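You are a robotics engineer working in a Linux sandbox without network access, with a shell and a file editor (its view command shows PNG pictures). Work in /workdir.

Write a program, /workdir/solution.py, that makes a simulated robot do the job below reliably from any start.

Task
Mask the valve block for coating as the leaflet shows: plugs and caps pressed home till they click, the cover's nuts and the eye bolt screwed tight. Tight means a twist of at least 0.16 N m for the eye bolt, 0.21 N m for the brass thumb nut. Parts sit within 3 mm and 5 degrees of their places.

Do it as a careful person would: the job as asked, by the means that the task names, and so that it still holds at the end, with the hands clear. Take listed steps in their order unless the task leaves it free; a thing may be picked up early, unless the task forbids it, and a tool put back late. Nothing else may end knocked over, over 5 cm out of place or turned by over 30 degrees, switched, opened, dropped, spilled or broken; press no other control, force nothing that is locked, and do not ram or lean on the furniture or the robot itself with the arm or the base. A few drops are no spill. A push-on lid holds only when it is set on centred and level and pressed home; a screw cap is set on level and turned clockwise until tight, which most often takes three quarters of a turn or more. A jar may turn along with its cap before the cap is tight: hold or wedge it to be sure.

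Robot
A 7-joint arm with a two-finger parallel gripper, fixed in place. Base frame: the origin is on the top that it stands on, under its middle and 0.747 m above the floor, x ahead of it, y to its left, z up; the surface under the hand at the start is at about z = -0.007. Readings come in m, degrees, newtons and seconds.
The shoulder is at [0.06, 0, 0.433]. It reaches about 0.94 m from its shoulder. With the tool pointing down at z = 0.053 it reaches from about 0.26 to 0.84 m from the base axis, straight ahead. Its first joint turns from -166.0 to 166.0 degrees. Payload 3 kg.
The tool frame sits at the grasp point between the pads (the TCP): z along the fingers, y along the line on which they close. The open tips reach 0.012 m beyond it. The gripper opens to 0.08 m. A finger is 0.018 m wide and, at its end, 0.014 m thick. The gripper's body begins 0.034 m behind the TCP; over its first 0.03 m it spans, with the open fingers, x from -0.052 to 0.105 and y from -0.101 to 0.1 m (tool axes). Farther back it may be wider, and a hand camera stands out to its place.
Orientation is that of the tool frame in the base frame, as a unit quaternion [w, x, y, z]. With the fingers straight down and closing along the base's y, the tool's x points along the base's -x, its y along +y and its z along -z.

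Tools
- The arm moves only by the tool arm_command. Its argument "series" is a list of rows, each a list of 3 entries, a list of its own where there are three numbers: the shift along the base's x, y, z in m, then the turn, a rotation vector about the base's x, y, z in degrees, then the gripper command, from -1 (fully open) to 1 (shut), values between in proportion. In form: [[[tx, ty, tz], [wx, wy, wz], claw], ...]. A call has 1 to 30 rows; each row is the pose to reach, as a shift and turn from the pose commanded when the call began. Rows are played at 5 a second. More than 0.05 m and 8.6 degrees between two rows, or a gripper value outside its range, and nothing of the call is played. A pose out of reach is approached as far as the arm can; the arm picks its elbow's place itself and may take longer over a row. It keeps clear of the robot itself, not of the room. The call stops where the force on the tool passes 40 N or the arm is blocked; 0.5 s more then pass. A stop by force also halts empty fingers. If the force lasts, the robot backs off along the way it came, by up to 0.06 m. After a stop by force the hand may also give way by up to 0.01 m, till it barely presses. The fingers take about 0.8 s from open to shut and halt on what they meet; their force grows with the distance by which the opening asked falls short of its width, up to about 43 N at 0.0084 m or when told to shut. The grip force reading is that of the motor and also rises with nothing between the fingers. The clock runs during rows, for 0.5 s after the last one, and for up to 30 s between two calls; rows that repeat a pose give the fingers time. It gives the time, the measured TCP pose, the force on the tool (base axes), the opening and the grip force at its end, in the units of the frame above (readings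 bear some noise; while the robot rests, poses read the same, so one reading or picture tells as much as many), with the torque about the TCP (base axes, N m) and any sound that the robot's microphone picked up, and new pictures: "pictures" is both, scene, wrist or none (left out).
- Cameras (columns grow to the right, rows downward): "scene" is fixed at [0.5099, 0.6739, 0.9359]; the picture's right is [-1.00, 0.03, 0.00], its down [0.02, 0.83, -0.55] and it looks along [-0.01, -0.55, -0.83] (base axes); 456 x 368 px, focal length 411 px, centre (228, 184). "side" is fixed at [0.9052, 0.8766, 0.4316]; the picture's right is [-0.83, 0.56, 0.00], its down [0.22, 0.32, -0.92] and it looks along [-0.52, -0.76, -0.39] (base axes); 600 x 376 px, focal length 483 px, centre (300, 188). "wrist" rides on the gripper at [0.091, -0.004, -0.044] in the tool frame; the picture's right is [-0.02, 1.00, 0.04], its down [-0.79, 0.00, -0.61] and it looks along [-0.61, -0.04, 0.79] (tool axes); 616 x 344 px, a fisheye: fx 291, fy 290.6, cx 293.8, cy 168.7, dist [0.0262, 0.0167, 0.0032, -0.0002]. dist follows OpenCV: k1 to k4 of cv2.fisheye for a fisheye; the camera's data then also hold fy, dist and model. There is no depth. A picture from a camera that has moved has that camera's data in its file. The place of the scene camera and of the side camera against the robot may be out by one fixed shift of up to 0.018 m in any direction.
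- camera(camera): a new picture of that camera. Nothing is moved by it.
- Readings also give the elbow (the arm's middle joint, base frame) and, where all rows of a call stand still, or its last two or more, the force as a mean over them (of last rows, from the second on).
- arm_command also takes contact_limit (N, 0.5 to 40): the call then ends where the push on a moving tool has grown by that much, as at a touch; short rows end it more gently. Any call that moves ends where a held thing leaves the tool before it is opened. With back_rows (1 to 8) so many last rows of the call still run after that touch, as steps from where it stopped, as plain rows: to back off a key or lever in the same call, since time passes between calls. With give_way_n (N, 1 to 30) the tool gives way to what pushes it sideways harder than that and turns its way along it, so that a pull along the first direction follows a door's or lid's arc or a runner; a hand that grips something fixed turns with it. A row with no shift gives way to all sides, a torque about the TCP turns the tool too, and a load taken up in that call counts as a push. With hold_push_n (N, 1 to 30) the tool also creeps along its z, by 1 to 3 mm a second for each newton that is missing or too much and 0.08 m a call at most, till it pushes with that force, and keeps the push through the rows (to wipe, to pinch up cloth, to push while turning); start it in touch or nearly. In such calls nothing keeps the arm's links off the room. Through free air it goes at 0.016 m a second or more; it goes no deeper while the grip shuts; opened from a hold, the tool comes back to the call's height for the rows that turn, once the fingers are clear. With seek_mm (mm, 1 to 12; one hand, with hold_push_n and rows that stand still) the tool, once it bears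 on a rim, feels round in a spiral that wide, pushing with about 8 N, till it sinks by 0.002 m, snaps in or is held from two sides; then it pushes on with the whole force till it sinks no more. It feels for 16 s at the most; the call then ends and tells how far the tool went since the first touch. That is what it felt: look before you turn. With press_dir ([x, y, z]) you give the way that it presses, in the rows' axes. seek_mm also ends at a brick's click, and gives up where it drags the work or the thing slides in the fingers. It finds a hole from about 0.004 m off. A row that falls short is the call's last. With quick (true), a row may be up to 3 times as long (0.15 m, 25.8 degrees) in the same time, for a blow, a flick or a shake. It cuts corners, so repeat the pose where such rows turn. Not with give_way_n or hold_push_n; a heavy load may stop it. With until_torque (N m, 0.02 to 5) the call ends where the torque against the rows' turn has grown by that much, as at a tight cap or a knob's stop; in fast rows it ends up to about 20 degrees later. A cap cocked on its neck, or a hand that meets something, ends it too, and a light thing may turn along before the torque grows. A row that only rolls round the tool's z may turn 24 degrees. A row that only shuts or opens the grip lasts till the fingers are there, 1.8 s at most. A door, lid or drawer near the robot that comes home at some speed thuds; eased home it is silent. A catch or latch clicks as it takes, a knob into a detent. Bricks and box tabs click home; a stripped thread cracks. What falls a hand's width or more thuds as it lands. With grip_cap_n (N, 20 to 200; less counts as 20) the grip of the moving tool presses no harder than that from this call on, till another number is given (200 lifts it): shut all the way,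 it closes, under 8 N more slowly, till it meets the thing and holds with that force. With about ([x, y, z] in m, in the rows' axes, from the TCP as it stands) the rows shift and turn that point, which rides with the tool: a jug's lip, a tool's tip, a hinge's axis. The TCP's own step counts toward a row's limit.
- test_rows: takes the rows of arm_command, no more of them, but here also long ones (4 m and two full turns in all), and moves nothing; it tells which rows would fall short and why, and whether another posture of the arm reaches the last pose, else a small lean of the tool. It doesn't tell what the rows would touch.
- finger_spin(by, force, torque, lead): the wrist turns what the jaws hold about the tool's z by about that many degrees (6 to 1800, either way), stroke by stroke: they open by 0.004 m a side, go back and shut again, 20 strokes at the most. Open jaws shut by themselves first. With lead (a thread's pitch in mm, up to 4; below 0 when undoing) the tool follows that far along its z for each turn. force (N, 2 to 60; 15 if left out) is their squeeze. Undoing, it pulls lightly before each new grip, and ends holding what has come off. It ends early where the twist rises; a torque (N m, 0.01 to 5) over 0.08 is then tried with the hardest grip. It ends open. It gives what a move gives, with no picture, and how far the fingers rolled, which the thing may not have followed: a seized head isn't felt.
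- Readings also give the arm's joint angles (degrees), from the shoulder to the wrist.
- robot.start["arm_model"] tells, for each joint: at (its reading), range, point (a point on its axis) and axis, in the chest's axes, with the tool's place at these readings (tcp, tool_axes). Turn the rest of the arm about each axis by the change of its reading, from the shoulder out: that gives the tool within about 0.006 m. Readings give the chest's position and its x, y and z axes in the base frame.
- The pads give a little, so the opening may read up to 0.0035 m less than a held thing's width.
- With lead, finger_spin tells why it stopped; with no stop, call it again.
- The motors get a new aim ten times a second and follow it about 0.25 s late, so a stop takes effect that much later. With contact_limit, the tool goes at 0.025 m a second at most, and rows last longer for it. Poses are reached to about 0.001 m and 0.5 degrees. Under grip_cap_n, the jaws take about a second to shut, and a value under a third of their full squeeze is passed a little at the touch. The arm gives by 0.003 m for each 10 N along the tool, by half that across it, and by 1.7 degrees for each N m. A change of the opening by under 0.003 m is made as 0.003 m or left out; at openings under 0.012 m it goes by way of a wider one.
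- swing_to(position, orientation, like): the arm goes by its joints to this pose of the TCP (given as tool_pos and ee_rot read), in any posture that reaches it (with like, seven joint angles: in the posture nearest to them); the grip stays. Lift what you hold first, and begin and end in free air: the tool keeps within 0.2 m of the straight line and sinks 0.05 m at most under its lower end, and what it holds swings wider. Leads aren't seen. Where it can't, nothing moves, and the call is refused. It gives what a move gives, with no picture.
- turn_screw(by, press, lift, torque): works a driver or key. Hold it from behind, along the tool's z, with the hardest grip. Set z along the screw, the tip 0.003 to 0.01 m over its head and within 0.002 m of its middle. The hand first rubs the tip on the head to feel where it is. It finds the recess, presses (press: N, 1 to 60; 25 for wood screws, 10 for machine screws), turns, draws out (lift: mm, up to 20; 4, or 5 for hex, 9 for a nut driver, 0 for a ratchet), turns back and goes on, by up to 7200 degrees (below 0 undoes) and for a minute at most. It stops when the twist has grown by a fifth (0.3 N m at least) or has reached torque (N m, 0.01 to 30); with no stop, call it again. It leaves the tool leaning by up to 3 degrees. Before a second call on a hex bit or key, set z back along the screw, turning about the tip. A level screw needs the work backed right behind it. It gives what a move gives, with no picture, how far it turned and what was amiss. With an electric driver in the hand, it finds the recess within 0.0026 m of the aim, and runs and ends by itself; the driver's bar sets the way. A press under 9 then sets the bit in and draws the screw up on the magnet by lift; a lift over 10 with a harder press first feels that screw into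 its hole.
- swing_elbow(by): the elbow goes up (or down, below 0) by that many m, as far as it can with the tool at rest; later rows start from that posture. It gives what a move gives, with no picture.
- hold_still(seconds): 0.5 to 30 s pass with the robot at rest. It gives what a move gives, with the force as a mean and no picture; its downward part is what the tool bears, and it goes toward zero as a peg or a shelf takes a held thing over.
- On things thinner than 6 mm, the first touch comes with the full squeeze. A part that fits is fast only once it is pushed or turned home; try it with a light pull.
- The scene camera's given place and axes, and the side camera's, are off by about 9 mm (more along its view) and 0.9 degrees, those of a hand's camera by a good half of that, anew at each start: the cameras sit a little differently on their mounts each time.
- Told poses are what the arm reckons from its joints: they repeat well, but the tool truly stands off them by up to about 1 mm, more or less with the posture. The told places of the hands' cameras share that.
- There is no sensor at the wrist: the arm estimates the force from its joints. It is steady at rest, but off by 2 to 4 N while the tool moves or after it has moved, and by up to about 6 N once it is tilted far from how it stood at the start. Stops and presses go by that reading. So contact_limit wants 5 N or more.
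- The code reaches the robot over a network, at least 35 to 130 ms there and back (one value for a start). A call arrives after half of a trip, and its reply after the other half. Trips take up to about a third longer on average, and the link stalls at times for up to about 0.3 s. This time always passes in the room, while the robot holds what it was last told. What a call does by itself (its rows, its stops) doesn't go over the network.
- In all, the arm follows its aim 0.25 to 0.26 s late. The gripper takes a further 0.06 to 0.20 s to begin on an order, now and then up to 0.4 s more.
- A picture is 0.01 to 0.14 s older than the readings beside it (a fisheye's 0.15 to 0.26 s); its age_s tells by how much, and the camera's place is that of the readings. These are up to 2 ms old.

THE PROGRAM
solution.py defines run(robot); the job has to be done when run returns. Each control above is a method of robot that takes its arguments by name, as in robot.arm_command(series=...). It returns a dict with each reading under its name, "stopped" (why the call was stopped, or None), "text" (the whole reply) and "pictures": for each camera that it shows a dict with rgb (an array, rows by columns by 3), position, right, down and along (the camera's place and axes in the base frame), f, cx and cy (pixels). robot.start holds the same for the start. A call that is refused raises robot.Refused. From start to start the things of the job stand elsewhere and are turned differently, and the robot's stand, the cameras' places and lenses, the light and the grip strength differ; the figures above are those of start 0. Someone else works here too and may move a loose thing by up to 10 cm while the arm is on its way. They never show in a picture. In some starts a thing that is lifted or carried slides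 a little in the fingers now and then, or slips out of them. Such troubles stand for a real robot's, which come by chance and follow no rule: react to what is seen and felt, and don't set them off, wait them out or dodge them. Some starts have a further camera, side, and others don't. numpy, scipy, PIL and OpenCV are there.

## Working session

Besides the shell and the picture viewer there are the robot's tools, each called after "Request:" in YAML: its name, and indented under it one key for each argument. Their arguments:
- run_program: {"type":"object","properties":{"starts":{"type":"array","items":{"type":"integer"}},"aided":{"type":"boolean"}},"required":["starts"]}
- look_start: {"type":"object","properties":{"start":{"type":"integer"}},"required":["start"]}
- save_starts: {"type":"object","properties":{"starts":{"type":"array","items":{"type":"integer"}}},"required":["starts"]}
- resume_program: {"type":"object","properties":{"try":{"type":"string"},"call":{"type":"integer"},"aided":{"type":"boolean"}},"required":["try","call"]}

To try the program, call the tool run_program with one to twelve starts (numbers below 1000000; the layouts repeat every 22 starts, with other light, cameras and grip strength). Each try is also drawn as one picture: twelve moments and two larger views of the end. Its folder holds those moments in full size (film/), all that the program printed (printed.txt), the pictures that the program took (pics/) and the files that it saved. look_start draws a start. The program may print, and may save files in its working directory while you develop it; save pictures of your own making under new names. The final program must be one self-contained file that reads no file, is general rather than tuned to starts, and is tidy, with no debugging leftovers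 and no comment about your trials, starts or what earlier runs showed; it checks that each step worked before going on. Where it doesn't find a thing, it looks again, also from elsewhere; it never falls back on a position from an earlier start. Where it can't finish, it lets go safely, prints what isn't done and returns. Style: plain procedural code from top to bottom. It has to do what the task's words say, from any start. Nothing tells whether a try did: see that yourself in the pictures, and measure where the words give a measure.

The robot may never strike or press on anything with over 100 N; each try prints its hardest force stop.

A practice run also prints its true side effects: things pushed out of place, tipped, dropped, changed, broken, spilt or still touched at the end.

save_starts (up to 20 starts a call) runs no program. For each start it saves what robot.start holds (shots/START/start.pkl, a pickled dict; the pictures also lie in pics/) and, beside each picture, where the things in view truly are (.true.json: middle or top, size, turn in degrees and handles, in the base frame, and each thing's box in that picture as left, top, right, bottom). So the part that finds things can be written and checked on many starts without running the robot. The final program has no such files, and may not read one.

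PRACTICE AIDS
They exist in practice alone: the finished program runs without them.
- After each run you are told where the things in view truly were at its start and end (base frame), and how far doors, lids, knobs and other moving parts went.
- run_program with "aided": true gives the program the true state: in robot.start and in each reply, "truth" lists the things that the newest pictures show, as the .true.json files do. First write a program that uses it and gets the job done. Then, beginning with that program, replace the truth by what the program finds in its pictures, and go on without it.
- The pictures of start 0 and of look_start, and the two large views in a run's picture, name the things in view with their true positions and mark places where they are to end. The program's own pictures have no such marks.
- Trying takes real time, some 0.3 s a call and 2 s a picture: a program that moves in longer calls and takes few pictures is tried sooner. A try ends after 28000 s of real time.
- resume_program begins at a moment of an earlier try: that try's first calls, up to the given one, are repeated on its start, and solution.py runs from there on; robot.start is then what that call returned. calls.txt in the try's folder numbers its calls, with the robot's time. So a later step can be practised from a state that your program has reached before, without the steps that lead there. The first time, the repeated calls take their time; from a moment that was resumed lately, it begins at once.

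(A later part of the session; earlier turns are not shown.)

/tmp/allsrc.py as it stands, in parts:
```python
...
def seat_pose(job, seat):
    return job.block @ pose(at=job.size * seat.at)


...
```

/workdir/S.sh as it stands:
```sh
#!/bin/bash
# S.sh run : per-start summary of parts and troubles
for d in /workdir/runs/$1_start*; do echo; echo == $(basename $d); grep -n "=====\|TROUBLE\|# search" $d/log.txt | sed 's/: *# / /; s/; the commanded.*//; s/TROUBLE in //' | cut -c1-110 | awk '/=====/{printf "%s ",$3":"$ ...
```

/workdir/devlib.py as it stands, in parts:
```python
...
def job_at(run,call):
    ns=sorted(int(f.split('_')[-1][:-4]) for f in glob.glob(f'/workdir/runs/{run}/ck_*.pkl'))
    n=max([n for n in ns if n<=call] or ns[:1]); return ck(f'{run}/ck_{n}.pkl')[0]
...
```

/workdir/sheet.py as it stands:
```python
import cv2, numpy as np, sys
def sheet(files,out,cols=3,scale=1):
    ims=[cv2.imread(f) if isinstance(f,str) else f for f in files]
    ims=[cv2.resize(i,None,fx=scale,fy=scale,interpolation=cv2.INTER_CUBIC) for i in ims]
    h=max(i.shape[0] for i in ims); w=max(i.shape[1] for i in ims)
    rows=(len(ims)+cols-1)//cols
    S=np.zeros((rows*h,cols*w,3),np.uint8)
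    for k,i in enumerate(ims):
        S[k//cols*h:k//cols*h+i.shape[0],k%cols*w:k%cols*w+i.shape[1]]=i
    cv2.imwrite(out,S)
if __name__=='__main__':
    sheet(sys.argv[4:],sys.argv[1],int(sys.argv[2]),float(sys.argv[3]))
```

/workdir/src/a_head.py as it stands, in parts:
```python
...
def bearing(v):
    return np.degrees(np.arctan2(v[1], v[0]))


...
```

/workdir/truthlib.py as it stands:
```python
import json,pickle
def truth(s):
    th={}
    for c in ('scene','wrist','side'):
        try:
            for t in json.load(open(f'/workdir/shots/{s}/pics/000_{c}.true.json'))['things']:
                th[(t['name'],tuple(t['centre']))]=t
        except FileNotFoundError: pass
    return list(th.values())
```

Request:
run_program:
  starts: [105,106,107,108,109,111]

```text
start 105: the program ran to its end; ended at 1840 s after 1393 calls; force stops 0; side effects: none; picture: runs/041_start105/film.png
truly, at the start (base frame, m): flange cover middle [0.225, 0.298, 0.007], turned 125.0 degrees; red masking plug middle [0.794, 0.148, 0.013], turned 92.0 degrees; red masking plug middle [0.497, 0.093, 0.013], turned -135.0 degrees; blue masking plug middle [0.751, 0.092, 0.009], turned -68.0 degrees; blue masking plug middle [0.601, 0.032, 0.009], turned -79.0 degrees; blue masking plug middle [0.436, 0.131, 0.009], turned 74.0 degrees; green masking plug middle [0.592, 0.346, 0.008], turned 38.0 degrees; green masking plug middle [0.823, 0.337, 0.008], turned 49.0 degrees; yellow stud cap middle [0.367, 0.015, 0.008], turned 164.0 degrees; yellow stud cap middle [0.349, 0.098, 0.008], turned 89.0 degrees; yellow stud cap middle [0.636, 0.136, 0.008], turned -152.0 degrees; yellow stud cap middle [0.582, 0.144, 0.008], turned 51.0 degrees; brass thumb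 nut middle [0.267, 0.227, 0.009], turned 100.0 degrees; brass thumb nut middle [0.587, 0.097, 0.009], turned 141.0 degrees; eye bolt middle [0.84, 0.065, 0.008], turned -149.0 degrees; valve block middle [0.443, 0.233, 0.036], turned 6.0 degrees
truly, at the end (base frame, m): flange cover middle [0.338, 0.229, 0.052], turned 5.0 degrees; red masking plug middle [0.488, 0.241, 0.046], turned -84.0 degrees; red masking plug middle [0.557, 0.247, 0.046], turned 3.0 degrees; blue masking plug middle [0.526, 0.203, 0.046], turned -97.0 degrees; blue masking plug middle [0.454, 0.239, 0.046], turned -87.0 degrees; blue masking plug middle [0.485, 0.282, 0.046], turned 40.0 degrees; green masking plug middle [0.491, 0.201, 0.046], turned 9.0 degrees; green masking plug middle [0.523, 0.244, 0.046], turned -74.0 degrees; yellow stud cap middle [0.56, 0.204, 0.054], turned -63.0 degrees; yellow stud cap middle [0.451, 0.281, 0.054], turned 133.0 degrees; yellow stud cap middle [0.554, 0.289, 0.054], turned 61.0 degrees; yellow stud cap middle [0.457, 0.196, 0.054], turned 1.0 degrees; brass thumb nut middle [0.335, 0.267, 0.074], turned -5.0 degrees; brass thumb nut middle [0.341, 0.193, 0.074], turned -171.0 degrees; eye bolt middle [0.84, 0.065, 0.008], turned -149.0 degrees; valve block middle [0.44, 0.238, 0.036], turned 4.0 degrees
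Trying again, since the cap does not go onto its stud.
Trying again, since the nut is not between the fingers.
Trying again, since the hand met something on its way down to the nut.
Trying again, since the nut is not between the fingers.
Stopped, since no nut is to be found that can be fitted. Not fitted: nut, nut, eye bolt.

start 106: the program ran to its end; ended at 2038 s after 1366 calls; force stops 9, the hardest at 151 N; side effects: none; picture: runs/041_start106/film.png
truly, at the start (base frame, m): flange cover middle [0.053, 0.48, 0.0], turned 88.0 degrees; red masking plug middle [0.614, 0.356, 0.006], turned -160.0 degrees; red masking plug middle [0.645, 0.146, 0.006], turned -133.0 degrees; blue masking plug middle [0.791, 0.093, 0.003], turned -90.0 degrees; blue masking plug middle [0.586, 0.099, 0.003], turned -71.0 degrees; blue masking plug middle [0.798, 0.144, 0.003], turned 62.0 degrees; green masking plug middle [0.846, 0.256, 0.001], turned 56.0 degrees; green masking plug middle [0.661, 0.062, 0.001], turned -143.0 degrees; yellow stud cap middle [0.146, 0.423, 0.002], turned 35.0 degrees; yellow stud cap middle [0.698, 0.139, 0.002], turned 146.0 degrees; yellow stud cap middle [0.313, 0.013, 0.002], turned -55.0 degrees; yellow stud cap middle [0.459, 0.08, 0.002], turned 47.0 degrees; brass thumb nut middle [0.687, 0.321, 0.002], turned -126.0 degrees; brass thumb nut middle [0.35, 0.076, 0.002], turned -44.0 degrees; eye bolt middle [0.519, 0.149, 0.001], turned 43.0 degrees
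truly, at the end (base frame, m): flange cover middle [0.262, 0.298, 0.042], turned 16.0 degrees; red masking plug middle [0.395, 0.338, 0.037], turned 16.0 degrees; red masking plug middle [0.456, 0.357, 0.037], turned -51.0 degrees; blue masking plug middle [0.436, 0.312, 0.037], turned -5.0 degrees; blue masking plug middle [0.364, 0.329, 0.037], turned 147.0 degrees; blue masking plug middle [0.384, 0.375, 0.037], turned 18.0 degrees; green masking plug middle [0.425, 0.348, 0.037], turned 25.0 degrees; green masking plug middle [0.405, 0.302, 0.037], turned 7.0 degrees; yellow stud cap middle [0.467, 0.319, 0.044], turned 28.0 degrees; yellow stud cap middle [0.444, 0.395, 0.044], turned -39.0 degrees; yellow stud cap middle [0.353, 0.367, 0.044], turned 166.0 degrees; yellow stud cap middle [0.375, 0.292, 0.044], turned -144.0 degrees; brass thumb nut middle [0.221, 0.362, 0.002], turned -74.0 degrees; brass thumb nut middle [0.271, 0.266, 0.059], turned 14.0 degrees; eye bolt middle [0.519, 0.149, 0.001], turned 43.0 degrees; valve block middle [0.351, 0.326, 0.027], turned 17.0 degrees
Trying again, since the nut is not between the fingers.
Trying again, since the nut will not lie so that it can be fitted.
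Trying again, since the nut will not lie so that it can be fitted.
Trying again, since the nut is not between the fingers.
Trying again, since the nut will not lie so that it can be fitted.
Trying again, since a swing ended short: the force on the tool passed its limit at 132 N (the readings are from after the stop); the commanded pose is now the measured one.
Trying again, since a move ended short: stopped in row 1: the force on the tool passed its limit at 105 N (the readings are from after the stop); the commanded pose is now the measured one.
Trying again, since a swing ended short: the force on the tool passed its limit at 46 N (the readings are from after the stop); the commanded pose is now the measured one.
Trying again, since a swing ended short: the force on the tool passed its limit at 40 N (the readings are from after the stop); the commanded pose is now the measured one.
Trying again, since a move ended short: stopped in row 1: the force on the tool passed its limit at 151 N (the readings are from after the stop); the commanded pose is now the measured one.
Stopped, since no try with a nut has worked. Not fitted: nut, nut, eye bolt.

start 107: the program did not end by itself; ended at 30389 s after 28206 calls; force stops 3, the hardest at 54 N; side effects: mk nut2 is still touched; picture: runs/041_start107/film.png
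truly, at the start (base frame, m): flange cover middle [0.102, 0.51, 0.006], turned -71.0 degrees; red masking plug middle [0.389, -0.131, 0.013], turned -92.0 degrees; red masking plug middle [0.607, -0.074, 0.013], turned 113.0 degrees; blue masking plug middle [0.633, -0.273, 0.009], turned 17.0 degrees; blue masking plug middle [0.336, -0.159, 0.009], turned -17.0 degrees; blue masking plug middle [0.562, -0.26, 0.009], turned -144.0 degrees; green masking plug middle [0.697, -0.201, 0.007], turned 39.0 degrees; green masking plug middle [0.452, -0.128, 0.007], turned 60.0 degrees; yellow stud cap middle [0.243, -0.007, 0.007], turned 74.0 degrees; yellow stud cap middle [0.283, 0.221, 0.007], turned 72.0 degrees; yellow stud cap middle [0.39, 0.306, 0.007], turned 174.0 degrees; yellow stud cap middle [0.656, -0.322, 0.007], turned -89.0 degrees; brass thumb nut middle [0.523, -0.387, 0.009], turned -15.0 degrees; brass thumb nut middle [0.434, -0.265, 0.009], turned 72.0 degrees; eye bolt middle [0.392, -0.24, 0.007], turned 121.0 degrees; leaflet middle [0.656, 0.18, 0.142], turned -46.0 degrees
truly, at the end (base frame, m): flange cover middle [0.323, 0.138, 0.053], turned 150.0 degrees; red masking plug middle [0.517, 0.025, 0.046], turned -23.0 degrees; red masking plug middle [0.455, 0.06, 0.046], turned -19.0 degrees; blue masking plug middle [0.465, 0.007, 0.046], turned -28.0 degrees; blue masking plug middle [0.476, 0.097, 0.046], turned -26.0 degrees; blue masking plug middle [0.424, 0.078, 0.046], turned 78.0 degrees; green masking plug middle [0.434, 0.024, 0.046], turned -30.0 degrees; green masking plug middle [0.486, 0.043, 0.046], turned -28.0 degrees; yellow stud cap middle [0.539, 0.063, 0.055], turned -69.0 degrees; yellow stud cap middle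 [0.446, 0.116, 0.055], turned 96.0 degrees; yellow stud cap middle [0.403, 0.04, 0.055], turned -130.0 degrees; yellow stud cap middle [0.495, -0.013, 0.055], turned 96.0 degrees; brass thumb nut middle [0.523, -0.387, 0.009], turned -15.0 degrees; brass thumb nut middle [0.303, 0.105, 0.074], turned -69.0 degrees; eye bolt middle [0.392, -0.24, 0.007], turned 121.0 degrees; valve block middle [0.412, 0.085, 0.036], turned -30.0 degrees
Trying again, since the cap does not go onto its stud.
Trying again, since a swing ended short: the held thing left the tool; the commanded pose is now the measured one.
Trying again, since no nut is to be made out where one was seen.
Trying again, since the hand could not rise: stopped in row 4: the held thing left the tool; the commanded pose is now the measured one.

start 108: the program ran to its end; ended at 2035 s after 1299 calls; force stops 1, the hardest at 40 N; side effects: none; picture: runs/041_start108/film.png
truly, at the start (base frame, m): flange cover middle [0.486, 0.608, 0.001], turned -77.0 degrees; red masking plug middle [0.226, 0.235, 0.007], turned 74.0 degrees; red masking plug middle [0.286, 0.244, 0.007], turned 37.0 degrees; blue masking plug middle [0.56, 0.467, 0.004], turned 32.0 degrees; blue masking plug middle [0.313, 0.485, 0.004], turned 52.0 degrees; blue masking plug middle [0.015, 0.438, 0.004], turned -128.0 degrees; green masking plug middle [0.373, 0.521, 0.002], turned -159.0 degrees; green masking plug middle [0.463, 0.497, 0.002], turned -14.0 degrees; yellow stud cap middle [0.237, 0.539, 0.002], turned -53.0 degrees; yellow stud cap middle [0.703, 0.508, 0.002], turned 175.0 degrees; yellow stud cap middle [0.545, 0.562, 0.002], turned -122.0 degrees; yellow stud cap middle [0.194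, 0.167, 0.002], turned 82.0 degrees; brass thumb nut middle [0.057, 0.404, 0.003], turned -14.0 degrees; brass thumb nut middle [0.05, 0.271, 0.003], turned -178.0 degrees; eye bolt middle [0.293, 0.414, 0.002], turned -168.0 degrees; leaflet middle [0.622, 0.107, 0.118], turned -166.0 degrees
truly, at the end (base frame, m): flange cover middle [0.486, 0.608, 0.001], turned -77.0 degrees; red masking plug middle [0.361, 0.34, 0.037], turned 54.0 degrees; red masking plug middle [0.421, 0.321, 0.037], turned -89.0 degrees; blue masking plug middle [0.41, 0.285, 0.037], turned 61.0 degrees; blue masking plug middle [0.452, 0.311, 0.037], turned 44.0 degrees; blue masking plug middle [0.402, 0.366, 0.037], turned 63.0 degrees; green masking plug middle [0.433, 0.356, 0.037], turned 2.0 degrees; green masking plug middle [0.391, 0.33, 0.037], turned 58.0 degrees; yellow stud cap middle [0.438, 0.274, 0.057], turned 48.0 degrees; yellow stud cap middle [0.463, 0.349, 0.045], turned 7.0 degrees; yellow stud cap middle [0.457, 0.278, 0.039], turned -81.0 degrees; yellow stud cap middle [0.399, 0.469, 0.002], turned 1.0 degrees; brass thumb nut middle [0.057, 0.404, 0.003], turned -14.0 degrees; brass thumb nut middle [0.05, 0.271, 0.003], turned -178.0 degrees; eye bolt middle [0.293, 0.414, 0.002], turned -168.0 degrees; valve block middle [0.464, 0.307, 0.028], turned 163.0 degrees
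Trying again, since the cap does not go onto its stud.
Trying again, since a move ended short: None.
Trying again, since the cap does not go onto its stud.
Trying again, since the cap does not go onto its stud.
Trying again, since the cap does not go onto its stud.
Trying again, since the cap does not go onto its stud.
Trying again, since the cap does not go onto its stud.
Trying again, since the cap does not go onto its stud.
Trying again, since the cap does not go onto its stud.
Trying again, since the cap does not go onto its stud.
Trying again, since the cap does not go onto its stud.
Trying again, since the cap does not go onto its stud.
Trying again, since a move ended short: None.
Trying again, since the cap does not go onto its stud.
Trying again, since the cap does not go onto its stud.
Trying again, since the cap does not go onto its stud.
Trying again, since the cap does not go onto its stud.
Trying again, since the cap does not go onto its stud.
Stopped, since no try with a cap has worked. Not fitted: cap, cap, cap, cover, nut, nut, eye bolt.

start 109: the program ran to its end; ended at 1642 s after 1172 calls; force stops 1, the hardest at 63 N; side effects: none; picture: runs/041_start109/film.png
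truly, at the start (base frame, m): flange cover middle [0.069, 0.454, 0.001], turned -73.0 degrees; red masking plug middle [0.844, 0.162, 0.007], turned 4.0 degrees; red masking plug middle [0.78, 0.274, 0.007], turned 124.0 degrees; blue masking plug middle [0.564, 0.066, 0.003], turned -31.0 degrees; blue masking plug middle [0.826, 0.011, 0.003], turned -25.0 degrees; blue masking plug middle [0.732, -0.036, 0.003], turned -154.0 degrees; green masking plug middle [0.584, 0.02, 0.002], turned 166.0 degrees; green masking plug middle [0.699, 0.081, 0.002], turned 130.0 degrees; yellow stud cap middle [0.251, 0.284, 0.002], turned -140.0 degrees; yellow stud cap middle [0.853, 0.234, 0.002], turned -131.0 degrees; yellow stud cap middle [0.275, 0.126, 0.002], turned -7.0 degrees; yellow stud cap middle [0.476, -0.024, 0.002], turned -17.0 degrees; brass thumb nut middle [0.448, 0.025, 0.003], turned 70.0 degrees; brass thumb nut middle [0.367, 0.084, 0.003], turned 153.0 degrees; eye bolt middle [0.889, 0.073, 0.002], turned 43.0 degrees; leaflet middle [0.368, 0.435, 0.124], turned -3.0 degrees
truly, at the end (base frame, m): flange cover middle [0.359, 0.201, 0.043], turned -177.0 degrees; red masking plug middle [0.561, 0.214, 0.037], turned 13.0 degrees; red masking plug middle [0.498, 0.21, 0.037], turned 1.0 degrees; blue masking plug middle [0.466, 0.208, 0.037], turned -66.0 degrees; blue masking plug middle [0.495, 0.248, 0.037], turned -29.0 degrees; blue masking plug middle [0.532, 0.175, 0.037], turned -97.0 degrees; green masking plug middle [0.5, 0.173, 0.037], turned -98.0 degrees; green masking plug middle [0.529, 0.212, 0.037], turned 15.0 degrees; yellow stud cap middle [0.559, 0.253, 0.044], turned 17.0 degrees; yellow stud cap middle [0.564, 0.175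, 0.044], turned 37.0 degrees; yellow stud cap middle [0.468, 0.169, 0.044], turned -3.0 degrees; yellow stud cap middle [0.463, 0.248, 0.046], turned 143.0 degrees; brass thumb nut middle [0.361, 0.168, 0.061], turned 69.0 degrees; brass thumb nut middle [0.357, 0.219, 0.057], turned 171.0 degrees; eye bolt middle [0.889, 0.073, 0.002], turned 43.0 degrees; valve block middle [0.453, 0.207, 0.028], turned 3.0 degrees
Trying again, since the nut is not between the fingers.
Trying again, since the nut is not between the fingers.
Trying again, since the nut is not seen to stand in its place.
Stopped, since no nut is to be found that can be fitted. Not fitted: nut, nut, eye bolt.

start 111: the program ran to its end; ended at 1457 s after 1024 calls; force stops 0; side effects: none; picture: runs/041_start111/film.png
truly, at the start (base frame, m): flange cover middle [0.098, 0.496, 0.006], turned 69.0 degrees; red masking plug middle [0.751, 0.274, 0.012], turned -57.0 degrees; red masking plug middle [0.482, 0.154, 0.012], turned 90.0 degrees; blue masking plug middle [0.787, 0.069, 0.008], turned 148.0 degrees; blue masking plug middle [0.604, 0.096, 0.009], turned 27.0 degrees; blue masking plug middle [0.547, 0.062, 0.008], turned -37.0 degrees; green masking plug middle [0.749, 0.067, 0.007], turned -20.0 degrees; green masking plug middle [0.528, 0.13, 0.007], turned -70.0 degrees; yellow stud cap middle [0.32, 0.029, 0.007], turned -126.0 degrees; yellow stud cap middle [0.724, 0.107, 0.007], turned 46.0 degrees; yellow stud cap middle [0.471, 0.058, 0.007], turned 127.0 degrees; yellow stud cap middle [0.065, 0.264, 0.007], turned -101.0 degrees; brass thumb nut middle [0.296, 0.185, 0.008], turned 160.0 degrees; brass thumb nut middle [-0.007, 0.277, 0.008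], turned -9.0 degrees; eye bolt middle [0.693, 0.321, 0.007], turned -177.0 degrees
truly, at the end (base frame, m): flange cover middle [0.224, 0.305, 0.052], turned 5.0 degrees; red masking plug middle [0.445, 0.321, 0.045], turned -15.0 degrees; red masking plug middle [0.375, 0.316, 0.045], turned -4.0 degrees; blue masking plug middle [0.413, 0.278, 0.045], turned -6.0 degrees; blue masking plug middle [0.372, 0.357, 0.045], turned 5.0 degrees; blue masking plug middle [0.34, 0.314, 0.045], turned 126.0 degrees; green masking plug middle [0.378, 0.275, 0.045], turned -17.0 degrees; green masking plug middle [0.41, 0.319, 0.045], turned 6.0 degrees; yellow stud cap middle [0.344, 0.271, 0.054], turned -32.0 degrees; yellow stud cap middle [0.448, 0.278, 0.054], turned -30.0 degrees; yellow stud cap middle [0.337, 0.357, 0.054], turned 174.0 degrees; yellow stud cap middle [0.442, 0.364, 0.054], turned -42.0 degrees; brass thumb nut middle [0.227, 0.269, 0.074], turned -108.0 degrees; brass thumb nut middle [0.221, 0.343, 0.076], turned -34.0 degrees; eye bolt middle [0.693, 0.321, 0.007], turned -177.0 degrees; valve block middle [0.326, 0.313, 0.035], turned 4.0 degrees
Trying again, since the nut is not between the fingers.
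Trying again, since the hand met something on its way down to the nut.
Stopped, since no nut is to be found that can be fitted. Not fitted: nut, nut, eye bolt.
```

```bash
cd /workdir; ./S.sh 041
```

```text
== 041_start105
red:39 red:90 blue:144 blue:197 blue:227 green:277 green:330 cap:383 cap:450 cap:519 
  L534 set_in the cap does not go onto its stud | cap:599 cover:649 nut:669 
  L861 stroke the nut is not between the fingers | 
  L870 inspect no nut is to be made out where one was seen | 
  L901 pick the hand met something on its way down to the nut | 
  L1153 stroke the nut is not between the fingers | 
  L1162 inspect no nut is to be made out where one was seen | ++
  L1196 search | 
  L1202 inspect no nut is to be made out where one was seen | ++
  L1236 search | 
  L1242 inspect no nut is to be made out where one was seen | 
  L1262 search | 
  L1268 inspect no nut is to be made out where one was seen | ++
  L1283 find_part no nut is to be found that can be fitted | 
== 041_start106
red:40 red:94 blue:147 blue:203 blue:256 green:308 green:339 cap:389 cap:438 cap:494 cap:541 cover:632 nut:653 
  L840 stroke the nut is not between the fingers | 
  L851 inspect no nut is to be made out where one was seen | 
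  L984 bring_to_seat the nut will not lie so that it can be fitted | +
  L1226 stroke the nut is not between the fingers | 
  L1237 inspect no nut is to be made out where one was seen | 
  L1371 bring_to_seat the nut will not lie so that it can be fitted | 
  L1381 inspect no nut is to be made out where one was seen | 
  L1418 lay_down a swing ended short: the force on the tool passed its limit at 132 N (the readings are from afte | 
  L1442 pick a move ended short: stopped in row 1: the force on the tool passed its limit at 105 N (the readings  | 
  L1452 inspect no cap is to be made out where one was seen | +
  L1467 inspect a swing ended short: the force on the tool passed its limit at 104 N (the readings are from after | 
  L1474 inspect no cap is to be made out where one was seen | +
  L1490 pick a swing ended short: the force on the tool passed its limit at 46 N (the readings are from after the | 
  L1506 pick a swing ended short: the force on the tool passed its limit at 40 N (the readings are from after the | 
  L1525 pick a move ended short: stopped in row 1: the force on the tool passed its limit at 151 N (the readings  | 
== 041_start107
red:39 red:71 blue:125 blue:179 blue:231 green:282 green:338 cap:392 
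  L449 set_in the cap does not go onto its stud | 
  L481 set_in a swing ended short: the held thing left the tool | cap:517 
  L658 inspect no nut is to be made out where one was seen | 
  L660 inspect there is no place to look from | +cap:637 cap:678 ++
  L753 search | cover:742 
  L840 pick the hand could not rise: stopped in row 4: the held thing left the tool | 
  L844 search | nut:775 
== 041_start108
red:39 red:94 blue:149 blue:204 blue:260 green:315 green:350 cap:403 
  L445 set_in the cap does not go onto its stud | 
  L544 press_home a move ended short: None | 
  L574 set_in the cap does not go onto its stud | +++++cap:878 +++
  L1069 inspect no cap is to be made out where one was seen | 
  L1115 set_in the cap does not go onto its stud | 
  L1161 press_home a move ended short: None | 
  L1167 inspect no cap is to be made out where one was seen | ++
  L1221 set_in the cap does not go onto its stud | ++++
== 041_start109
red:39 red:89 blue:141 blue:193 blue:243 green:291 green:323 cap:374 cap:437 cap:504 cap:581 cover:631 nut:653 
  L876 stroke the nut is not between the fingers | +
  L1014 inspect no nut is to be made out where one was seen | 
  L1048 check_standing the nut is not seen to stand in its place | 
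  L1057 inspect no nut is to be made out where one was seen | ++
  L1109 search | 
  L1117 inspect no nut is to be made out where one was seen | +
  L1160 search | 
  L1168 inspect no nut is to be made out where one was seen | +
  L1211 search | 
  L1219 inspect no nut is to be made out where one was seen | +
  L1229 find_part no nut is to be found that can be fitted | 
== 041_start111
red:40 red:92 blue:145 blue:195 blue:248 green:301 green:334 cap:393 cap:441 cap:480 cap:552 cover:646 nut:663 
  L817 stroke the nut is not between the fingers | 
  L825 inspect no nut is to be made out where one was seen | 
  L854 pick the hand met something on its way down to the nut | 
  L860 inspect no nut is to be made out where one was seen | ++
  L887 search | 
  L894 inspect no nut is to be made out where one was seen | +
  L906 search | 
  L907 inspect there is no place to look from | +++
  L916 inspect no nut is to be made out where one was seen | +
  L939 search | 
  L945 inspect no nut is to be made out where one was seen | +
  L952 find_part no nut is to be found that can be fitted | 
```

```bash
cd /workdir; python3 - <<'EOF'
from truthlib import truth
for s in (17,18,19,20,21,1):
    T=truth(s); T=T if isinstance(T,list) else list(T.values())
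    print(s,[(t['name'],t['centre'],t.get('yaw')) for t in T if 'block' in t['name'] or 'holder' in t['name']])
EOF
cat > Q.sh <<'EOF'
#!/bin/bash
# Q.sh run from to [width]: compact slice of log.txt by line numbers
sed -n "$2,$3p" /workdir/runs/$1/log.txt | grep -v " hold_" | sed "s/stops so far: [0-9]*, the hardest at [0-9]* N//; s/'//g; s/grip_cap_n/g/; s/contact_limit/cl/; s/until_torque/ut/; s/rows: //; s/arm_c //; s/the force on the tool changed by as much.*/touch/; s/; the commanded.*//; s/, / /g; s/0\.\([0-9]\)/.\1/g; s/^ *# /# /" | cut -c1-${4:-150}
EOF
chmod +x Q.sh; n=$(grep -n "===== nut" runs/041_start105/log.txt | cut -d: -f1); ./Q.sh 041_start105 $((n-14)) $((n+55))
```

```text
17 []
18 [('plug holder', [0.69, 0.235, 0.004], -7.0)]
19 [('valve block', [0.417, 0.086, 0.036], -32.0)]
20 []
21 [('valve block', [0.452, 0.202, 0.028], 6.0)]
1 [('plug holder', [0.649, 0.221, 0.01], -20.0)]
# by_its_holes [.1 .3]
660 952.9 {(1 [.1 .3 -15.0] .3 -.55)} [.2243 .2983 .0382] F [.4 1.8 .8] M .18 o .0616 .1
661 954.9 {cl: 9 (7 [.0 .0 -25.0] .0 -.55)} [.2243 .298 .0143] F [-.1 1.2 .5] M .12 o .0616 .1
662 956.5 {g: 200 (2 [0 0 0] .0 1.0)} [.2244 .298 .0143] F [-.1 2.1 .1] M .13 o .0464 3.8
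663 957.8 {(4 [.0 .0 4.0] .0 1.0)} [.2238 .2979 .0533] F [.2 1.5 -1.0] M -.16 o .0464 31.1
# pick
664 959.1 swing {q: [60 19 3 164 9 -6 -162] dq: 1 err: .2} [.2238 .2981 .1132] F [.2 1.5 -1.6] M -.07 o .0464 3.9
665 962.1 swing {q: [41 23 1 158 18 -1 -72] dq: 3 err: .8} [.3416 .222 .1001] F [-.2 2.0 -1.8] M .08 o .0464 3.4
666 962.8 {(1 [.0 .0 -5.5] .0 1.0)} [.3417 .2222 .0948] F [.1 1.3 -1.0] M .06 o .0464 3.7
667 967.0 {cl: 8 (18 [.0 .0 -34.5] .0 1.0)} [.3423 .2226 .0605] F [1.0 1.7 -.8] M .08 o .0464 3.8
668 968.1 {g: 200 (2 [0 0 0] .0 -.39)} [.3423 .2226 .0605] F [1.5 .9 .1] M .09 o .0554 .0
669 969.4 {(4 [.0 .0 4.0] .0 -.39)} [.3417 .2222 .1006] F [.0 1.3 .2] M .08 o .0554 .1
# set_in None
# checkpoint 669
# ===== nut 669 969.4 15:25
670 97.5 swing {q: [41 20 0 152 15 4 -71] dq: 0 err: .6} [.3915 .2551 .1308] F [-1.1 1.2 -.9] M -.05 o .0554 .1
671 973.0 swing {q: [40 40 -21 141 2 -13 -138] dq: 14 err: .7} [.5428 .1098 .0845] F [.7 2.1 .4] M -.24 o .0554 .0
# likeliest 1 nut .91 tilt 0 [.587 .099 .009]
674 975.4 swing {q: [39 39 -23 134 1 -8 -137] dq: 1 err: .7} [.6019 .1209 .115] F [-.6 .2 -.2] M .09 o .0554 .1
675 977.4 swing {q: [15 42 -4 110 0 47 -189] dq: 0 err: .4} [.5875 .095 .0831] F [.2 1.6 1.1] M .14 o .0554 .0
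# likeliest 2 nut .91 tilt 0 [.587 .099 .009]
# by_its_holes [-.2  .1]
# inspect
678 98.1 {g: 200 (2 [0 0 0] .0 -.09)} [.5876 .0949 .0832] F [.4 1.3 1.1] M .14 o .0436 .0
679 981.8 swing {q: [16 42 -4 123 10 15 -149] dq: 1 err: .5} [.5871 .0985 .0551] F [.1 1.2 -.1] M .23 o .0436 .1
# refit .91 [ .2 -.1  0. ]
682 983.7 {(1 [.2 -.1 -15.0] .0 -.09)} [.5873 .0981 .0396] F [-.4 1.7 .0] M .18 o .0436 .0
683 985.6 {cl: 9 (7 [.0 .0 -25.0] .0 -.09)} [.5871 .0982 .0148] F [.2 1.4 .8] M .13 o .0436 .1
684 987.0 {g: 200 (2 [0 0 0] .0 1.0)} [.5872 .0982 .0149] F [.1 1.2 .9] M .13 o .0274 31.2
685 988.3 {(4 [.0 .0 4.0] .0 1.0)} [.5861 .0987 .0549] F [.4 .2 -2.5] M .03 o .0274 3.6
# pick
686 99.3 swing {q: [34 14 -1 157 5 5 -148] dq: 3 err: .6} [.3989 .2147 .1529] F [1.5 1.2 -.4] M .01 o .0274 31.0
687 991.2 swing {q: [34 16 0 163 5 0 -147] dq: 4 err: 1.0} [.3458 .1854 .122] F [1.0 .9 -.8] M .11 o .0274 31.2
688 992.2 {(2 [.0 .0 -27.5] .0 1.0)} [.3458 .1856 .0952] F [.8 1.0 .9] M .03 o .0274 31.4
689 994.1 {cl: 8 (7 [.0 .0 -12.5] .0 1.0)} [.3462 .1859 .0827] F [.5 1.0 .5] M -.01 o .0274 3.2
690 995.3 {g: 200 (2 [0 0 0] .0 .09)} [.3463 .1859 .0827] F [.6 1.1 1.1] M -.01 o .0364 .0
691 996.8 {(4 [.0 .0 4.0] .0 .09)} [.346 .1856 .1227] F [-1.2 .9 -.9] M -.03 o .0364 .1
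# set_in None
692 997.8 swing {q: [35 18 0 163 8 0 -150] dq: 0 err: .2} [.3463 .1859 .1163] F [-.1 1.5 .1] M .02 o .0364 .0
693 998.7 {g: 200 (2 [0 0 0] .0 .08)} [.3462 .1859 .1165] F [.0 1.5 .2] M .01 o .0364 .0
696 1002.6 {cl: 9 (11 [.0 .0 -4.0] .0 .08)} [.3461 .1863 .0762] F [1.0 1.3 -.2] M -.04 o .0364 .1
697 1003.7 {g: 200 (2 [0 0 0] .0 1.0)} [.3458 .1856 .0763] F [.9 1.4 .0] M -.08 o .0277 31.0
698 1006.8 {ut: .6 (12 [-.0 -.0 -.9] 259.0 1.0)} [.346 .1857 .0754] F [.1 2.9 .2] M .02 o .0277 31.4
699 1007.9 {g: 200 (2 [0 0 0] .0 .08)} [.346 .1856 .0753] F [-.5 2.0 .2] M .0 o .0367 .1
700 1009.1 {g: 200 (2 [0 0 0] .0 1.0)} [.346 .1856 .0753] F [-.6 2.1 .5] M .01 o .0277 31.2
701 101.2 {ut: .6 (3 [-.0 -.0 -.2] 61.1 1.0)} [.3458 .1857 .0751] F [1.4 1.4 .3] M -.17 o .0277 31.4
702 1011.4 {g: 200 (2 [0 0 0] .0 .08)} [.3458 .1857 .075] F [1.2 1.4 .4] M -.15 o .0367 .1
703 1014.7 {(14 [.0 .0 1.1] 308.0 .08)} [.346 .1856 .0762] F [.6 .6 .4] M .02 o .0367 .1
704 1015.8 {g: 200 (2 [0 0 0] .0 1.0)} [.3459 .1858 .0763] F [-1.3 1.2 .0] M -.01 o .0281 3.8
705 1019.2 {ut: .6 (14 [-.0 -.0 -1.1] 307.7 1.0)} [.3458 .1856 .0754] F [-.4 1.5 1.0] M -.04 o .0281 31.3
706 102.3 {g: 200 (2 [0 0 0] .0 .08)} [.3458 .1855 .0753] F [.1 1.1 -.2] M -.08 o .0371 .2
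707 1021.7 {g: 200 (2 [0 0 0] .0 1.0)} [.3458 .1856 .0753] F [.4 1.4 -.2] M -.08 o .0281 3.8
708 1022.7 {ut: .6 (3 [-.0 -.0 -.2] 58.5 1.0)} [.3459 .1855 .0752] F [3.0 1.8 2.5] M -.14 o .0281 31.2 out of reach approached as far as the arm can: 
709 1024.2 {g: 200 (2 [0 0 0] .0 .08)} [.3459 .1855 .0752] F [.3 .6 .0] M -.11 o .0371 .1
710 1025.4 {g: 200 (2 [0 0 0] .0 1.0)} [.3459 .1855 .0752] F [.7 .9 .0] M -.12 o .0281 3.9
711 1027.5 {ut: .6 (3 [-.0 -.0 -.2] 47.2 1.0)} [.3456 .1853 .075] F [.5 -.7 5.2] M -.03 o .0281 3.9
712 1029.4 {g: 200 (2 [0 0 0] .0 .08)} [.3455 .1852 .0749] F [.9 1.6 .0] M -.08 o .0371 .0
713 103.8 {g: 200 (2 [0 0 0] .0 1.0)} [.3456 .1852 .0749] F [1.0 1.8 -.1] M -.08 o .0281 3.6
714 1031.9 {ut: .6 (3 [-.0 -.0 -.2] 58.6 1.0)} [.3458 .1854 .0746] F [-3.1 .5 3.3] M .03 o .0281 3.8 out of reach approached as far as the arm can: ro
715 1033.5 {g: 200 (2 [0 0 0] .0 .08)} [.3458 .1854 .0745] F [.3 .6 .4] M .03 o .0371 .1
716 1034.8 {g: 200 (2 [0 0 0] .0 1.0)} [.3458 .1854 .0745] F [.2 .5 .4] M .04 o .0281 3.7
717 1035.6 {ut: .6 (3 [-.0 -.0 -.2] 47.2 1.0)} [.3458 .1854 .0745] F [-3.3 2.5 1.0] M -.04 o .0281 3.6 out of reach approached as far as the arm can: 
718 1037.1 {g: 200 (2 [0 0 0] .0 .08)} [.3458 .1854 .0745] F [.2 1.1 1.4] M -.03 o .0371 .2
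719 1038.3 {g: 200 (2 [0 0 0] .0 1.0)} [.3458 .1854 .0745] F [.0 1.0 1.6] M -.05 o .0281 3.7
720 1039.0 {ut: .6 (3 [-.0 -.0 -.2] 47.6 1.0)} [.3458 .1854 .0745] F [-5.3 4.6 4.9] M .01 o .0281 31.0 out of reach approached as far as the arm can: 
721 104.2 {g: 200 (2 [0 0 0] .0 .08)} [.3465 .1848 .0742] F [-.9 1.4 .4] M .03 o .0371 .0
722 1041.3 {g: 200 (2 [0 0 0] .0 1.0)} [.3461 .1843 .0743] F [-3.4 -.4 .8] M .07 o .0281 31.5
723 1042.0 {ut: .6 (3 [-.0 -.0 -.2] 47.9 1.0)} [.3461 .1843 .0743] F [-4.7 2.1 .7] M .1 o .0281 31.4 out of reach approached as far as the arm can: ro
724 1043.2 {g: 200 (2 [0 0 0] .0 .08)} [.3469 .184 .0745] F [-1.6 1.0 .6] M .11 o .0367 .0
725 1044.5 {g: 200 (2 [0 0 0] .0 1.0)} [.3464 .1837 .0743] F [-3.2 -.3 .8] M .14 o .0277 31.4
```

```bash
cd /workdir && sed -i 's|s/0\\.\\(\[0-9\]\\)/.\\1/g;|s/\\b0\\.\\([0-9]\\)/.\\1/g;|' Q.sh && cat Q.sh | tail -1 | cut -c1-400; ./Q.sh 041_start106 1395 1445 170; rm -rf runs/041_start107/pics/*_zzz; du -sh runs; df -h . | tail -1
```

```text
sed -n "$2,$3p" /workdir/runs/$1/log.txt | grep -v " hold_" | sed "s/stops so far: [0-9]*, the hardest at [0-9]* N//; s/'//g; s/grip_cap_n/g/; s/contact_limit/cl/; s/until_torque/ut/; s/rows: //; s/arm_c //; s/the force on the tool changed by as much.*/touch/; s/; the commanded.*//; s/, / /g; s/\b0\.\([0-9]\)/.\1/g; s/^ *# /# /" | cut -c1-${4:-150}
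# refit .93 [-.3 -.1  0. ]
1256 1873.5 {(1 [-.3 -.1 -15.0] .0 -.04)} [.2237 .3558 .0336] F [-.6 1.0 1.0] M -.08 o .0421 .1 
1257 1875.6 {cl: 9 (7 [.0 .0 -25.0] .0 -.04)} [.2234 .3558 .0086] F [-1.3 1.0 1.2] M -.13 o .0421 .2 
1258 1877.0 {g: 200 (2 [0 0 0] .0 1.0)} [.2233 .3559 .0087] F [-1.1 1.0 1.3] M -.12 o .0255 36.0 
1259 1878.4 {(4 [.0 .0 40.0] .0 1.0)} [.2233 .3556 .0487] F [-1.2 -.3 -.5] M -.17 o .0255 36.2 
# pick
1260 1879.8 swing {q: [43 19 0 161 -28 0 -183] dq: 0 err: .9} [.2829 .2591 .1122] F [1.8 1.1 .6] M -.13 o .0255 35.9 
1261 1880.8 {(2 [.0 .0 -27.8] .0 1.0)} [.2831 .2595 .0836] F [-.2 .7 -.3] M -.14 o .0255 36.7 
1262 1882.8 {cl: 8 (7 [.0 .0 -12.2] .0 1.0)} [.283 .2587 .0753] F [.0 1.7 .8] M -.13 o .0255 35.7  stopped in row 7: touch
1263 1894.7 {hold_push_n: 8 seek_mm: 4 press_dir: [0 0 -1] (5 [0 0 0] .0 1.0)} [.2824 .2645 .0693] F [.8 1.2 -.9] M -.13 o .0252 36.0 the tool went since the first touch:
1264 1895.7 {cl: 8 (2 [.0 .0 2.0] .0 1.0)} [.2824 .2645 .0693] F [.7 2.1 -5.7] M -.11 o .025 36.1 
1265 1897.4 {g: 200 (2 [0 0 0] .0 .15)} [.2824 .2645 .0692] F [.9 1.1 1.5] M -.13 o .0341 .1 
1266 1898.8 {(4 [.0 .0 40.0] .0 .15)} [.282 .2645 .112] F [-1.1 1.1 -.2] M -.09 o .0341 .0 
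# set_in None
1267 1900.3 {g: 200 (2 [0 0 0] .0 .19)} [.2822 .2647 .1118] F [-1.2 .9 .0] M -.07 o .0341 .1 
1268 1901.2 swing {q: [45 21 -3 160 -32 -2 -179] dq: 5 err: .5} [.2834 .2595 .1044] F [-1.6 1.6 1.1] M -.06 o .0341 .0 
1271 1903.2 {(1 [.0 .0 -15.0] .0 .19)} [.2836 .2595 .0895] F [.9 1.7 -.2] M -.13 o .0341 .0 
1272 1905.2 {cl: 9 (7 [.0 .0 -25.0] .0 .19)} [.2831 .2593 .0643] F [.8 -.3 1.2] M -.07 o .0341 .0 
1273 1906.5 {g: 200 (2 [0 0 0] .0 1.0)} [.2814 .2595 .0645] F [-5.2 1.5 1.0] M -.09 o .0255 35.9 
1274 1907.9 {(4 [.0 .0 40.0] .0 1.0)} [.2821 .2585 .1046] F [-.8 2.2 -19.9] M -.21 o .0255 35.8 
# pick
1275 1909.5 swing {q: [58 32 -1 149 -32 -1 -182] dq: 5 err: 24.2} [.2334 .3525 .0678] F [.9 1.6 -.5] M -.19 o .0226 36.2  stopped: the force on the tool passed its limit 
# TROUBLE in lay_down a swing ended short: the force on the tool passed its limit at 132 N (the readings are from after the stop)
1276 1910.7 {(3 [.0 .0 33.4] .0 1.0)} [.2335 .351 .0939] F [-.8 .9 -1.2] M -.16 o .0226 35.8 
1277 1911.9 swing {q: [62 36 -3 147 -34 -3 -180] dq: 7 err: .5} [.2231 .3556 .0463] F [-.1 .1 -1.1] M -.1 o .0226 35.9 
1278 1913.2 {cl: 7 (11 [.0 .0 -40.0] .0 1.0)} [.223 .3567 .0468] F [.5 3.9 2.0] M -.15 o .0226 36.1  stopped in row 3: touch
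1279 1914.4 {g: 200 (2 [0 0 0] .0 .21)} [.2233 .3559 .0437] F [1.2 1.6 -.8] M -.1 o .0315 .0 
1280 1915.8 {(4 [.0 .0 40.0] .0 .21)} [.2232 .3555 .0843] F [1.1 1.3 .9] M -.16 o .0315 .0 
# lay_down
1281 1918.8 swing {q: [64 26 4 141 -35 32 -97] dq: 1 err: .4} [.2232 .3678 .1007] F [.1 1.2 .5] M -.2 o .0315 .0 
1282 1921.5 swing {q: [76 24 2 132 -32 59 -17] dq: 0 err: .4} [.2092 .3792 .1567] F [.7 1.1 1.1] M -.31 o .0315 .1 
1283 1922.5 swing {q: [76 32 2 129 -33 56 -15] dq: 0 err: .4} [.2094 .3796 .1067] F [.4 1.1 .2] M -.21 o .0315 .1 
# likeliest 1 nut .89 tilt 0 [.221 .362 .002]
1286 1925.2 swing {q: [75 24 3 132 -32 60 -16] dq: 0 err: .8} [.2095 .379 .1572] F [1.4 1.5 .7] M -.29 o .0315 .1 
1287 1927.7 swing {q: [65 27 5 138 -24 33 -90] dq: 2 err: .6} [.2082 .3884 .1048] F [.6 2.6 1.4] M -.14 o .0315 .1 
1288 1930.2 swing {q: [60 29 3 145 -13 6 -165] dq: 0 err: .5} [.2401 .3959 .0887] F [.2 1.9 -1.0] M -.11 o .0315 .0 
# likeliest 2 nut .91 tilt 0 [.221 .362 .002]
# by_its_holes [.3 .1]
# inspect
1291 1933.1 {g: 200 (2 [0 0 0] .0 -.04)} [.24 .3961 .0888] F [.2 2.0 -1.0] M -.08 o .0416 .1 
1292 1934.4 swing {q: [62 36 -3 146 -33 -3 -183] dq: 3 err: .4} [.2211 .3624 .0486] F [.4 2.0 .2] M -.02 o .0416 .1 
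# refit .91 [-.7 -.4  0. ]
1295 1936.6 {(1 [-.7 -.4 -15.0] .0 -.04)} [.2209 .362 .0438] F [1.9 1.1 -.9] M -.18 o .0416 .3  stopped in row 1: the force on the tool passed its limit at 105 N (the rea
# TROUBLE in pick a move ended short: stopped in row 1: the force on the tool passed its limit at 105 N (the readings are from after the stop)
1296 1938.2 {(5 [.0 .0 57.4] .0 -.04)} [.2214 .3618 .1009] F [.1 1.1 -1.1] M -.19 o .0416 .0 
1297 1941.1 swing {q: [51 26 6 137 -29 26 -104] dq: 1 err: .3} [.3097 .3929 .1266] F [1.1 1.1 -.3] M -.2 o .0416 .2 
1298 1943.7 swing {q: [52 26 4 123 -23 47 -26] dq: 0 err: .3} [.3785 .4107 .1783] F [1.3 2.4 -.2] M -.18 o .0416 .0 
1.7G	runs
/dev/vda        252G  3.1G   79G   4% /
```

```bash
cd /workdir && python3 - <<'EOF'
from devlib import *
for s in (105,106,107,108,109,111):
    j=job_at(f'041_start{s}',0); print(s,j.block[:3,3],round(bearing(j.block[:,0]),1),round(j.size,3))
j=job_at('041_start108',0)
for s in j.seats[:11]: print(s.kind,seat_pose(j,s)[:3,3])
EOF
grep -n "cap_slide\|TROUBLE" runs/041_start108/log.txt | cut -c1-90 | sed 's/ *#//' | head -32; ./Q.sh 041_start108 520 546
```

```text
105 [0.4437 0.2339 0.0404] 6.5 1.047
106 [0.3808 0.2819 0.0312] 32.9 0.967
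107 [0.4175 0.0857 0.0402] -31.9 1.077
108 [0.465  0.3078 0.032 ] 162.5 0.954
109 [0.4523 0.2017 0.0309] 5.8 0.965
111 [0.3293 0.311  0.0398] 5.4 1.054
red [0.4228 0.3212 0.0234]
red [0.3627 0.3402 0.0234]
blue [0.453  0.3116 0.0234]
blue [0.4117 0.2858 0.0234]
blue [0.404  0.366  0.0234]
green [0.3928 0.3306 0.0234]
green [0.434  0.3565 0.0234]
cap [0.4412 0.2745 0.0348]
cap [0.4647 0.3488 0.0348]
cap [0.3511 0.303  0.0348]
cap [0.3745 0.3772 0.0348]
440: cap_slide 0.0 0.014 3.2 call 449
444: cap_slide 8.0 0.0142 4.2 call 453
445: TROUBLE in set_in the cap does not go onto its stud
532: cap_slide -2.5 0.014 1.1 call 531
544: TROUBLE in press_home a move ended short: None
569: cap_slide 0.5 0.0146 7.3 call 564
573: cap_slide 5.5 0.0132 1.9 call 568
574: TROUBLE in set_in the cap does not go onto its stud
642: cap_slide -0.5 0.0136 1.8 call 627
646: cap_slide 6.5 0.0142 3.2 call 631
647: TROUBLE in set_in the cap does not go onto its stud
706: cap_slide -0.5 0.014 1.5 call 681
710: cap_slide 7.5 0.0138 0.8 call 685
711: TROUBLE in set_in the cap does not go onto its stud
783: cap_slide -0.5 0.0126 4.6 call 749
787: cap_slide 7.0 0.0124 3.6 call 753
788: TROUBLE in set_in the cap does not go onto its stud
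826: cap_slide -0.5 0.0138 1.5 call 786
830: cap_slide 6.5 0.0136 1.1 call 790
831: TROUBLE in set_in the cap does not go onto its stud
876: cap_slide -0.5 0.0136 2.0 call 831
880: cap_slide 7.0 0.0136 1.3 call 835
881: TROUBLE in set_in the cap does not go onto its stud
912: cap_slide -0.5 0.014 1.8 call 862
916: cap_slide 1.0 0.0146 4.4 call 866
963: cap_slide -0.5 0.014 1.1 call 908
967: cap_slide 8.0 0.0136 0.0 call 912
968: TROUBLE in set_in the cap does not go onto its stud
1002: cap_slide 0.0 0.014 1.6 call 942
1006: cap_slide 7.0 0.0136 1.4 call 946
1007: TROUBLE in set_in the cap does not go onto its stud
1051: cap_slide 0.0 0.0136 1.9 call 986
520 857.4 {g: 200 (2 [0 0 0] .0 .48)} [.4919 .4577 .0107] F [-.9 -.3 .4] M .06 o .0206 .0 
521 858.8 {g: 200 (2 [0 0 0] .0 .67)} [.4919 .4577 .0107] F [-.8 -.3 .6] M .05 o .0124 4.5 
522 859.6 {(1 [0 0 0] .0 .67)} [.4919 .4577 .0107] F [-.9 -.3 .6] M .05 o .0126 3.9 
523 860.9 {g: 200 (2 [0 0 0] .0 .48)} [.4919 .4577 .0106] F [-.9 -.3 .4] M .04 o .0206 .1 
524 862.1 {g: 200 (2 [0 0 0] .0 .66)} [.4919 .4577 .0106] F [-.9 -.2 .5] M .05 o .014 2.1 
525 862.9 {(1 [0 0 0] .0 .66)} [.4919 .4577 .0106] F [-.9 -.2 .5] M .04 o .014 1.7 
526 864.3 {(4 [.0 .0 40.0] .0 .66)} [.4913 .4582 .0506] F [-.5 -1.5 .2] M -.1 o .014 1.7 
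# pick
527 867.2 swing {q: [44 53 8 92 -40 70 -116] dq: 1 err: .4} [.491 .3854 .0819] F [.2 -.8 -.4] M .03 o .014 1.5 
528 869.8 swing {q: [36 52 14 90 -29 91 -190] dq: 1 err: .6} [.4586 .3292 .1291] F [.6 -1.1 .4] M -.08 o .014 1.4 
529 870.8 swing {q: [34 52 13 96 -31 88 -188] dq: 2 err: .4} [.444 .2832 .0946] F [.5 -.7 1.7] M -.01 o .014 1.4 
# cap_slide -2.5 .014 1.1 call 531
532 872.9 {(1 [.0 .0 -18.0] .0 .66)} [.4434 .2829 .0767] F [-.3 -.6 2.5] M -.07 o .0142 2.5 
533 874.6 {(5 [.0 .0 -9.5] .0 .66)} [.4448 .2832 .0687] F [-.2 -1.4 6.0] M .18 o .0144 3.6 
534 875.7 {(4 [.0 .0 -9.5] .0 .66)} [.4437 .2834 .0601] F [-1.1 -.4 2.7] M .01 o .0138 .6  stopped in row 4: the held thing left the tool
535 877.0 {g: 200 (2 [0 0 0] .0 .43)} [.4437 .2834 .06] F [.1 -.7 2.4] M .01 o .0228 .1 
536 878.4 {(4 [.0 .0 40.0] .0 .43)} [.4439 .2833 .0999] F [-1.1 -1.2 .8] M .09 o .0228 .0 
# set_in None
537 881.1 swing {q: [19 29 13 132 -24 18 -187] dq: 4 err: .6} [.4922 .306 .1383] F [.1 .3 .3] M -.13 o .0228 .1 
538 882.1 swing {q: [21 29 11 139 -24 13 -187] dq: 2 err: .4} [.4409 .2747 .1077] F [-.3 1.0 .5] M -.07 o .0228 .1 
539 883.6 {g: 200 (2 [0 0 0] .0 1.0)} [.4413 .2749 .1079] F [-.3 .5 .7] M .03 o .0 28.1 
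542 886.5 {(5 [.0 .0 -35.0] .0 1.0)} [.4414 .2754 .0817] F [-7.0 -4.3 23.1] M -.01 o .0 27.9 
# TROUBLE in press_home a move ended short: None
543 887.5 {(2 [.0 .0 20.3] .0 1.0)} [.4413 .2743 .0926] F [-.4 .1 -.1] M -.07 o .0 28.3 
544 890.3 swing {q: [33 31 6 132 -26 25 -107] dq: 0 err: .4} [.4265 .3116 .0988] F [.2 -.3 1.1] M .05 o .0 28.1 
```

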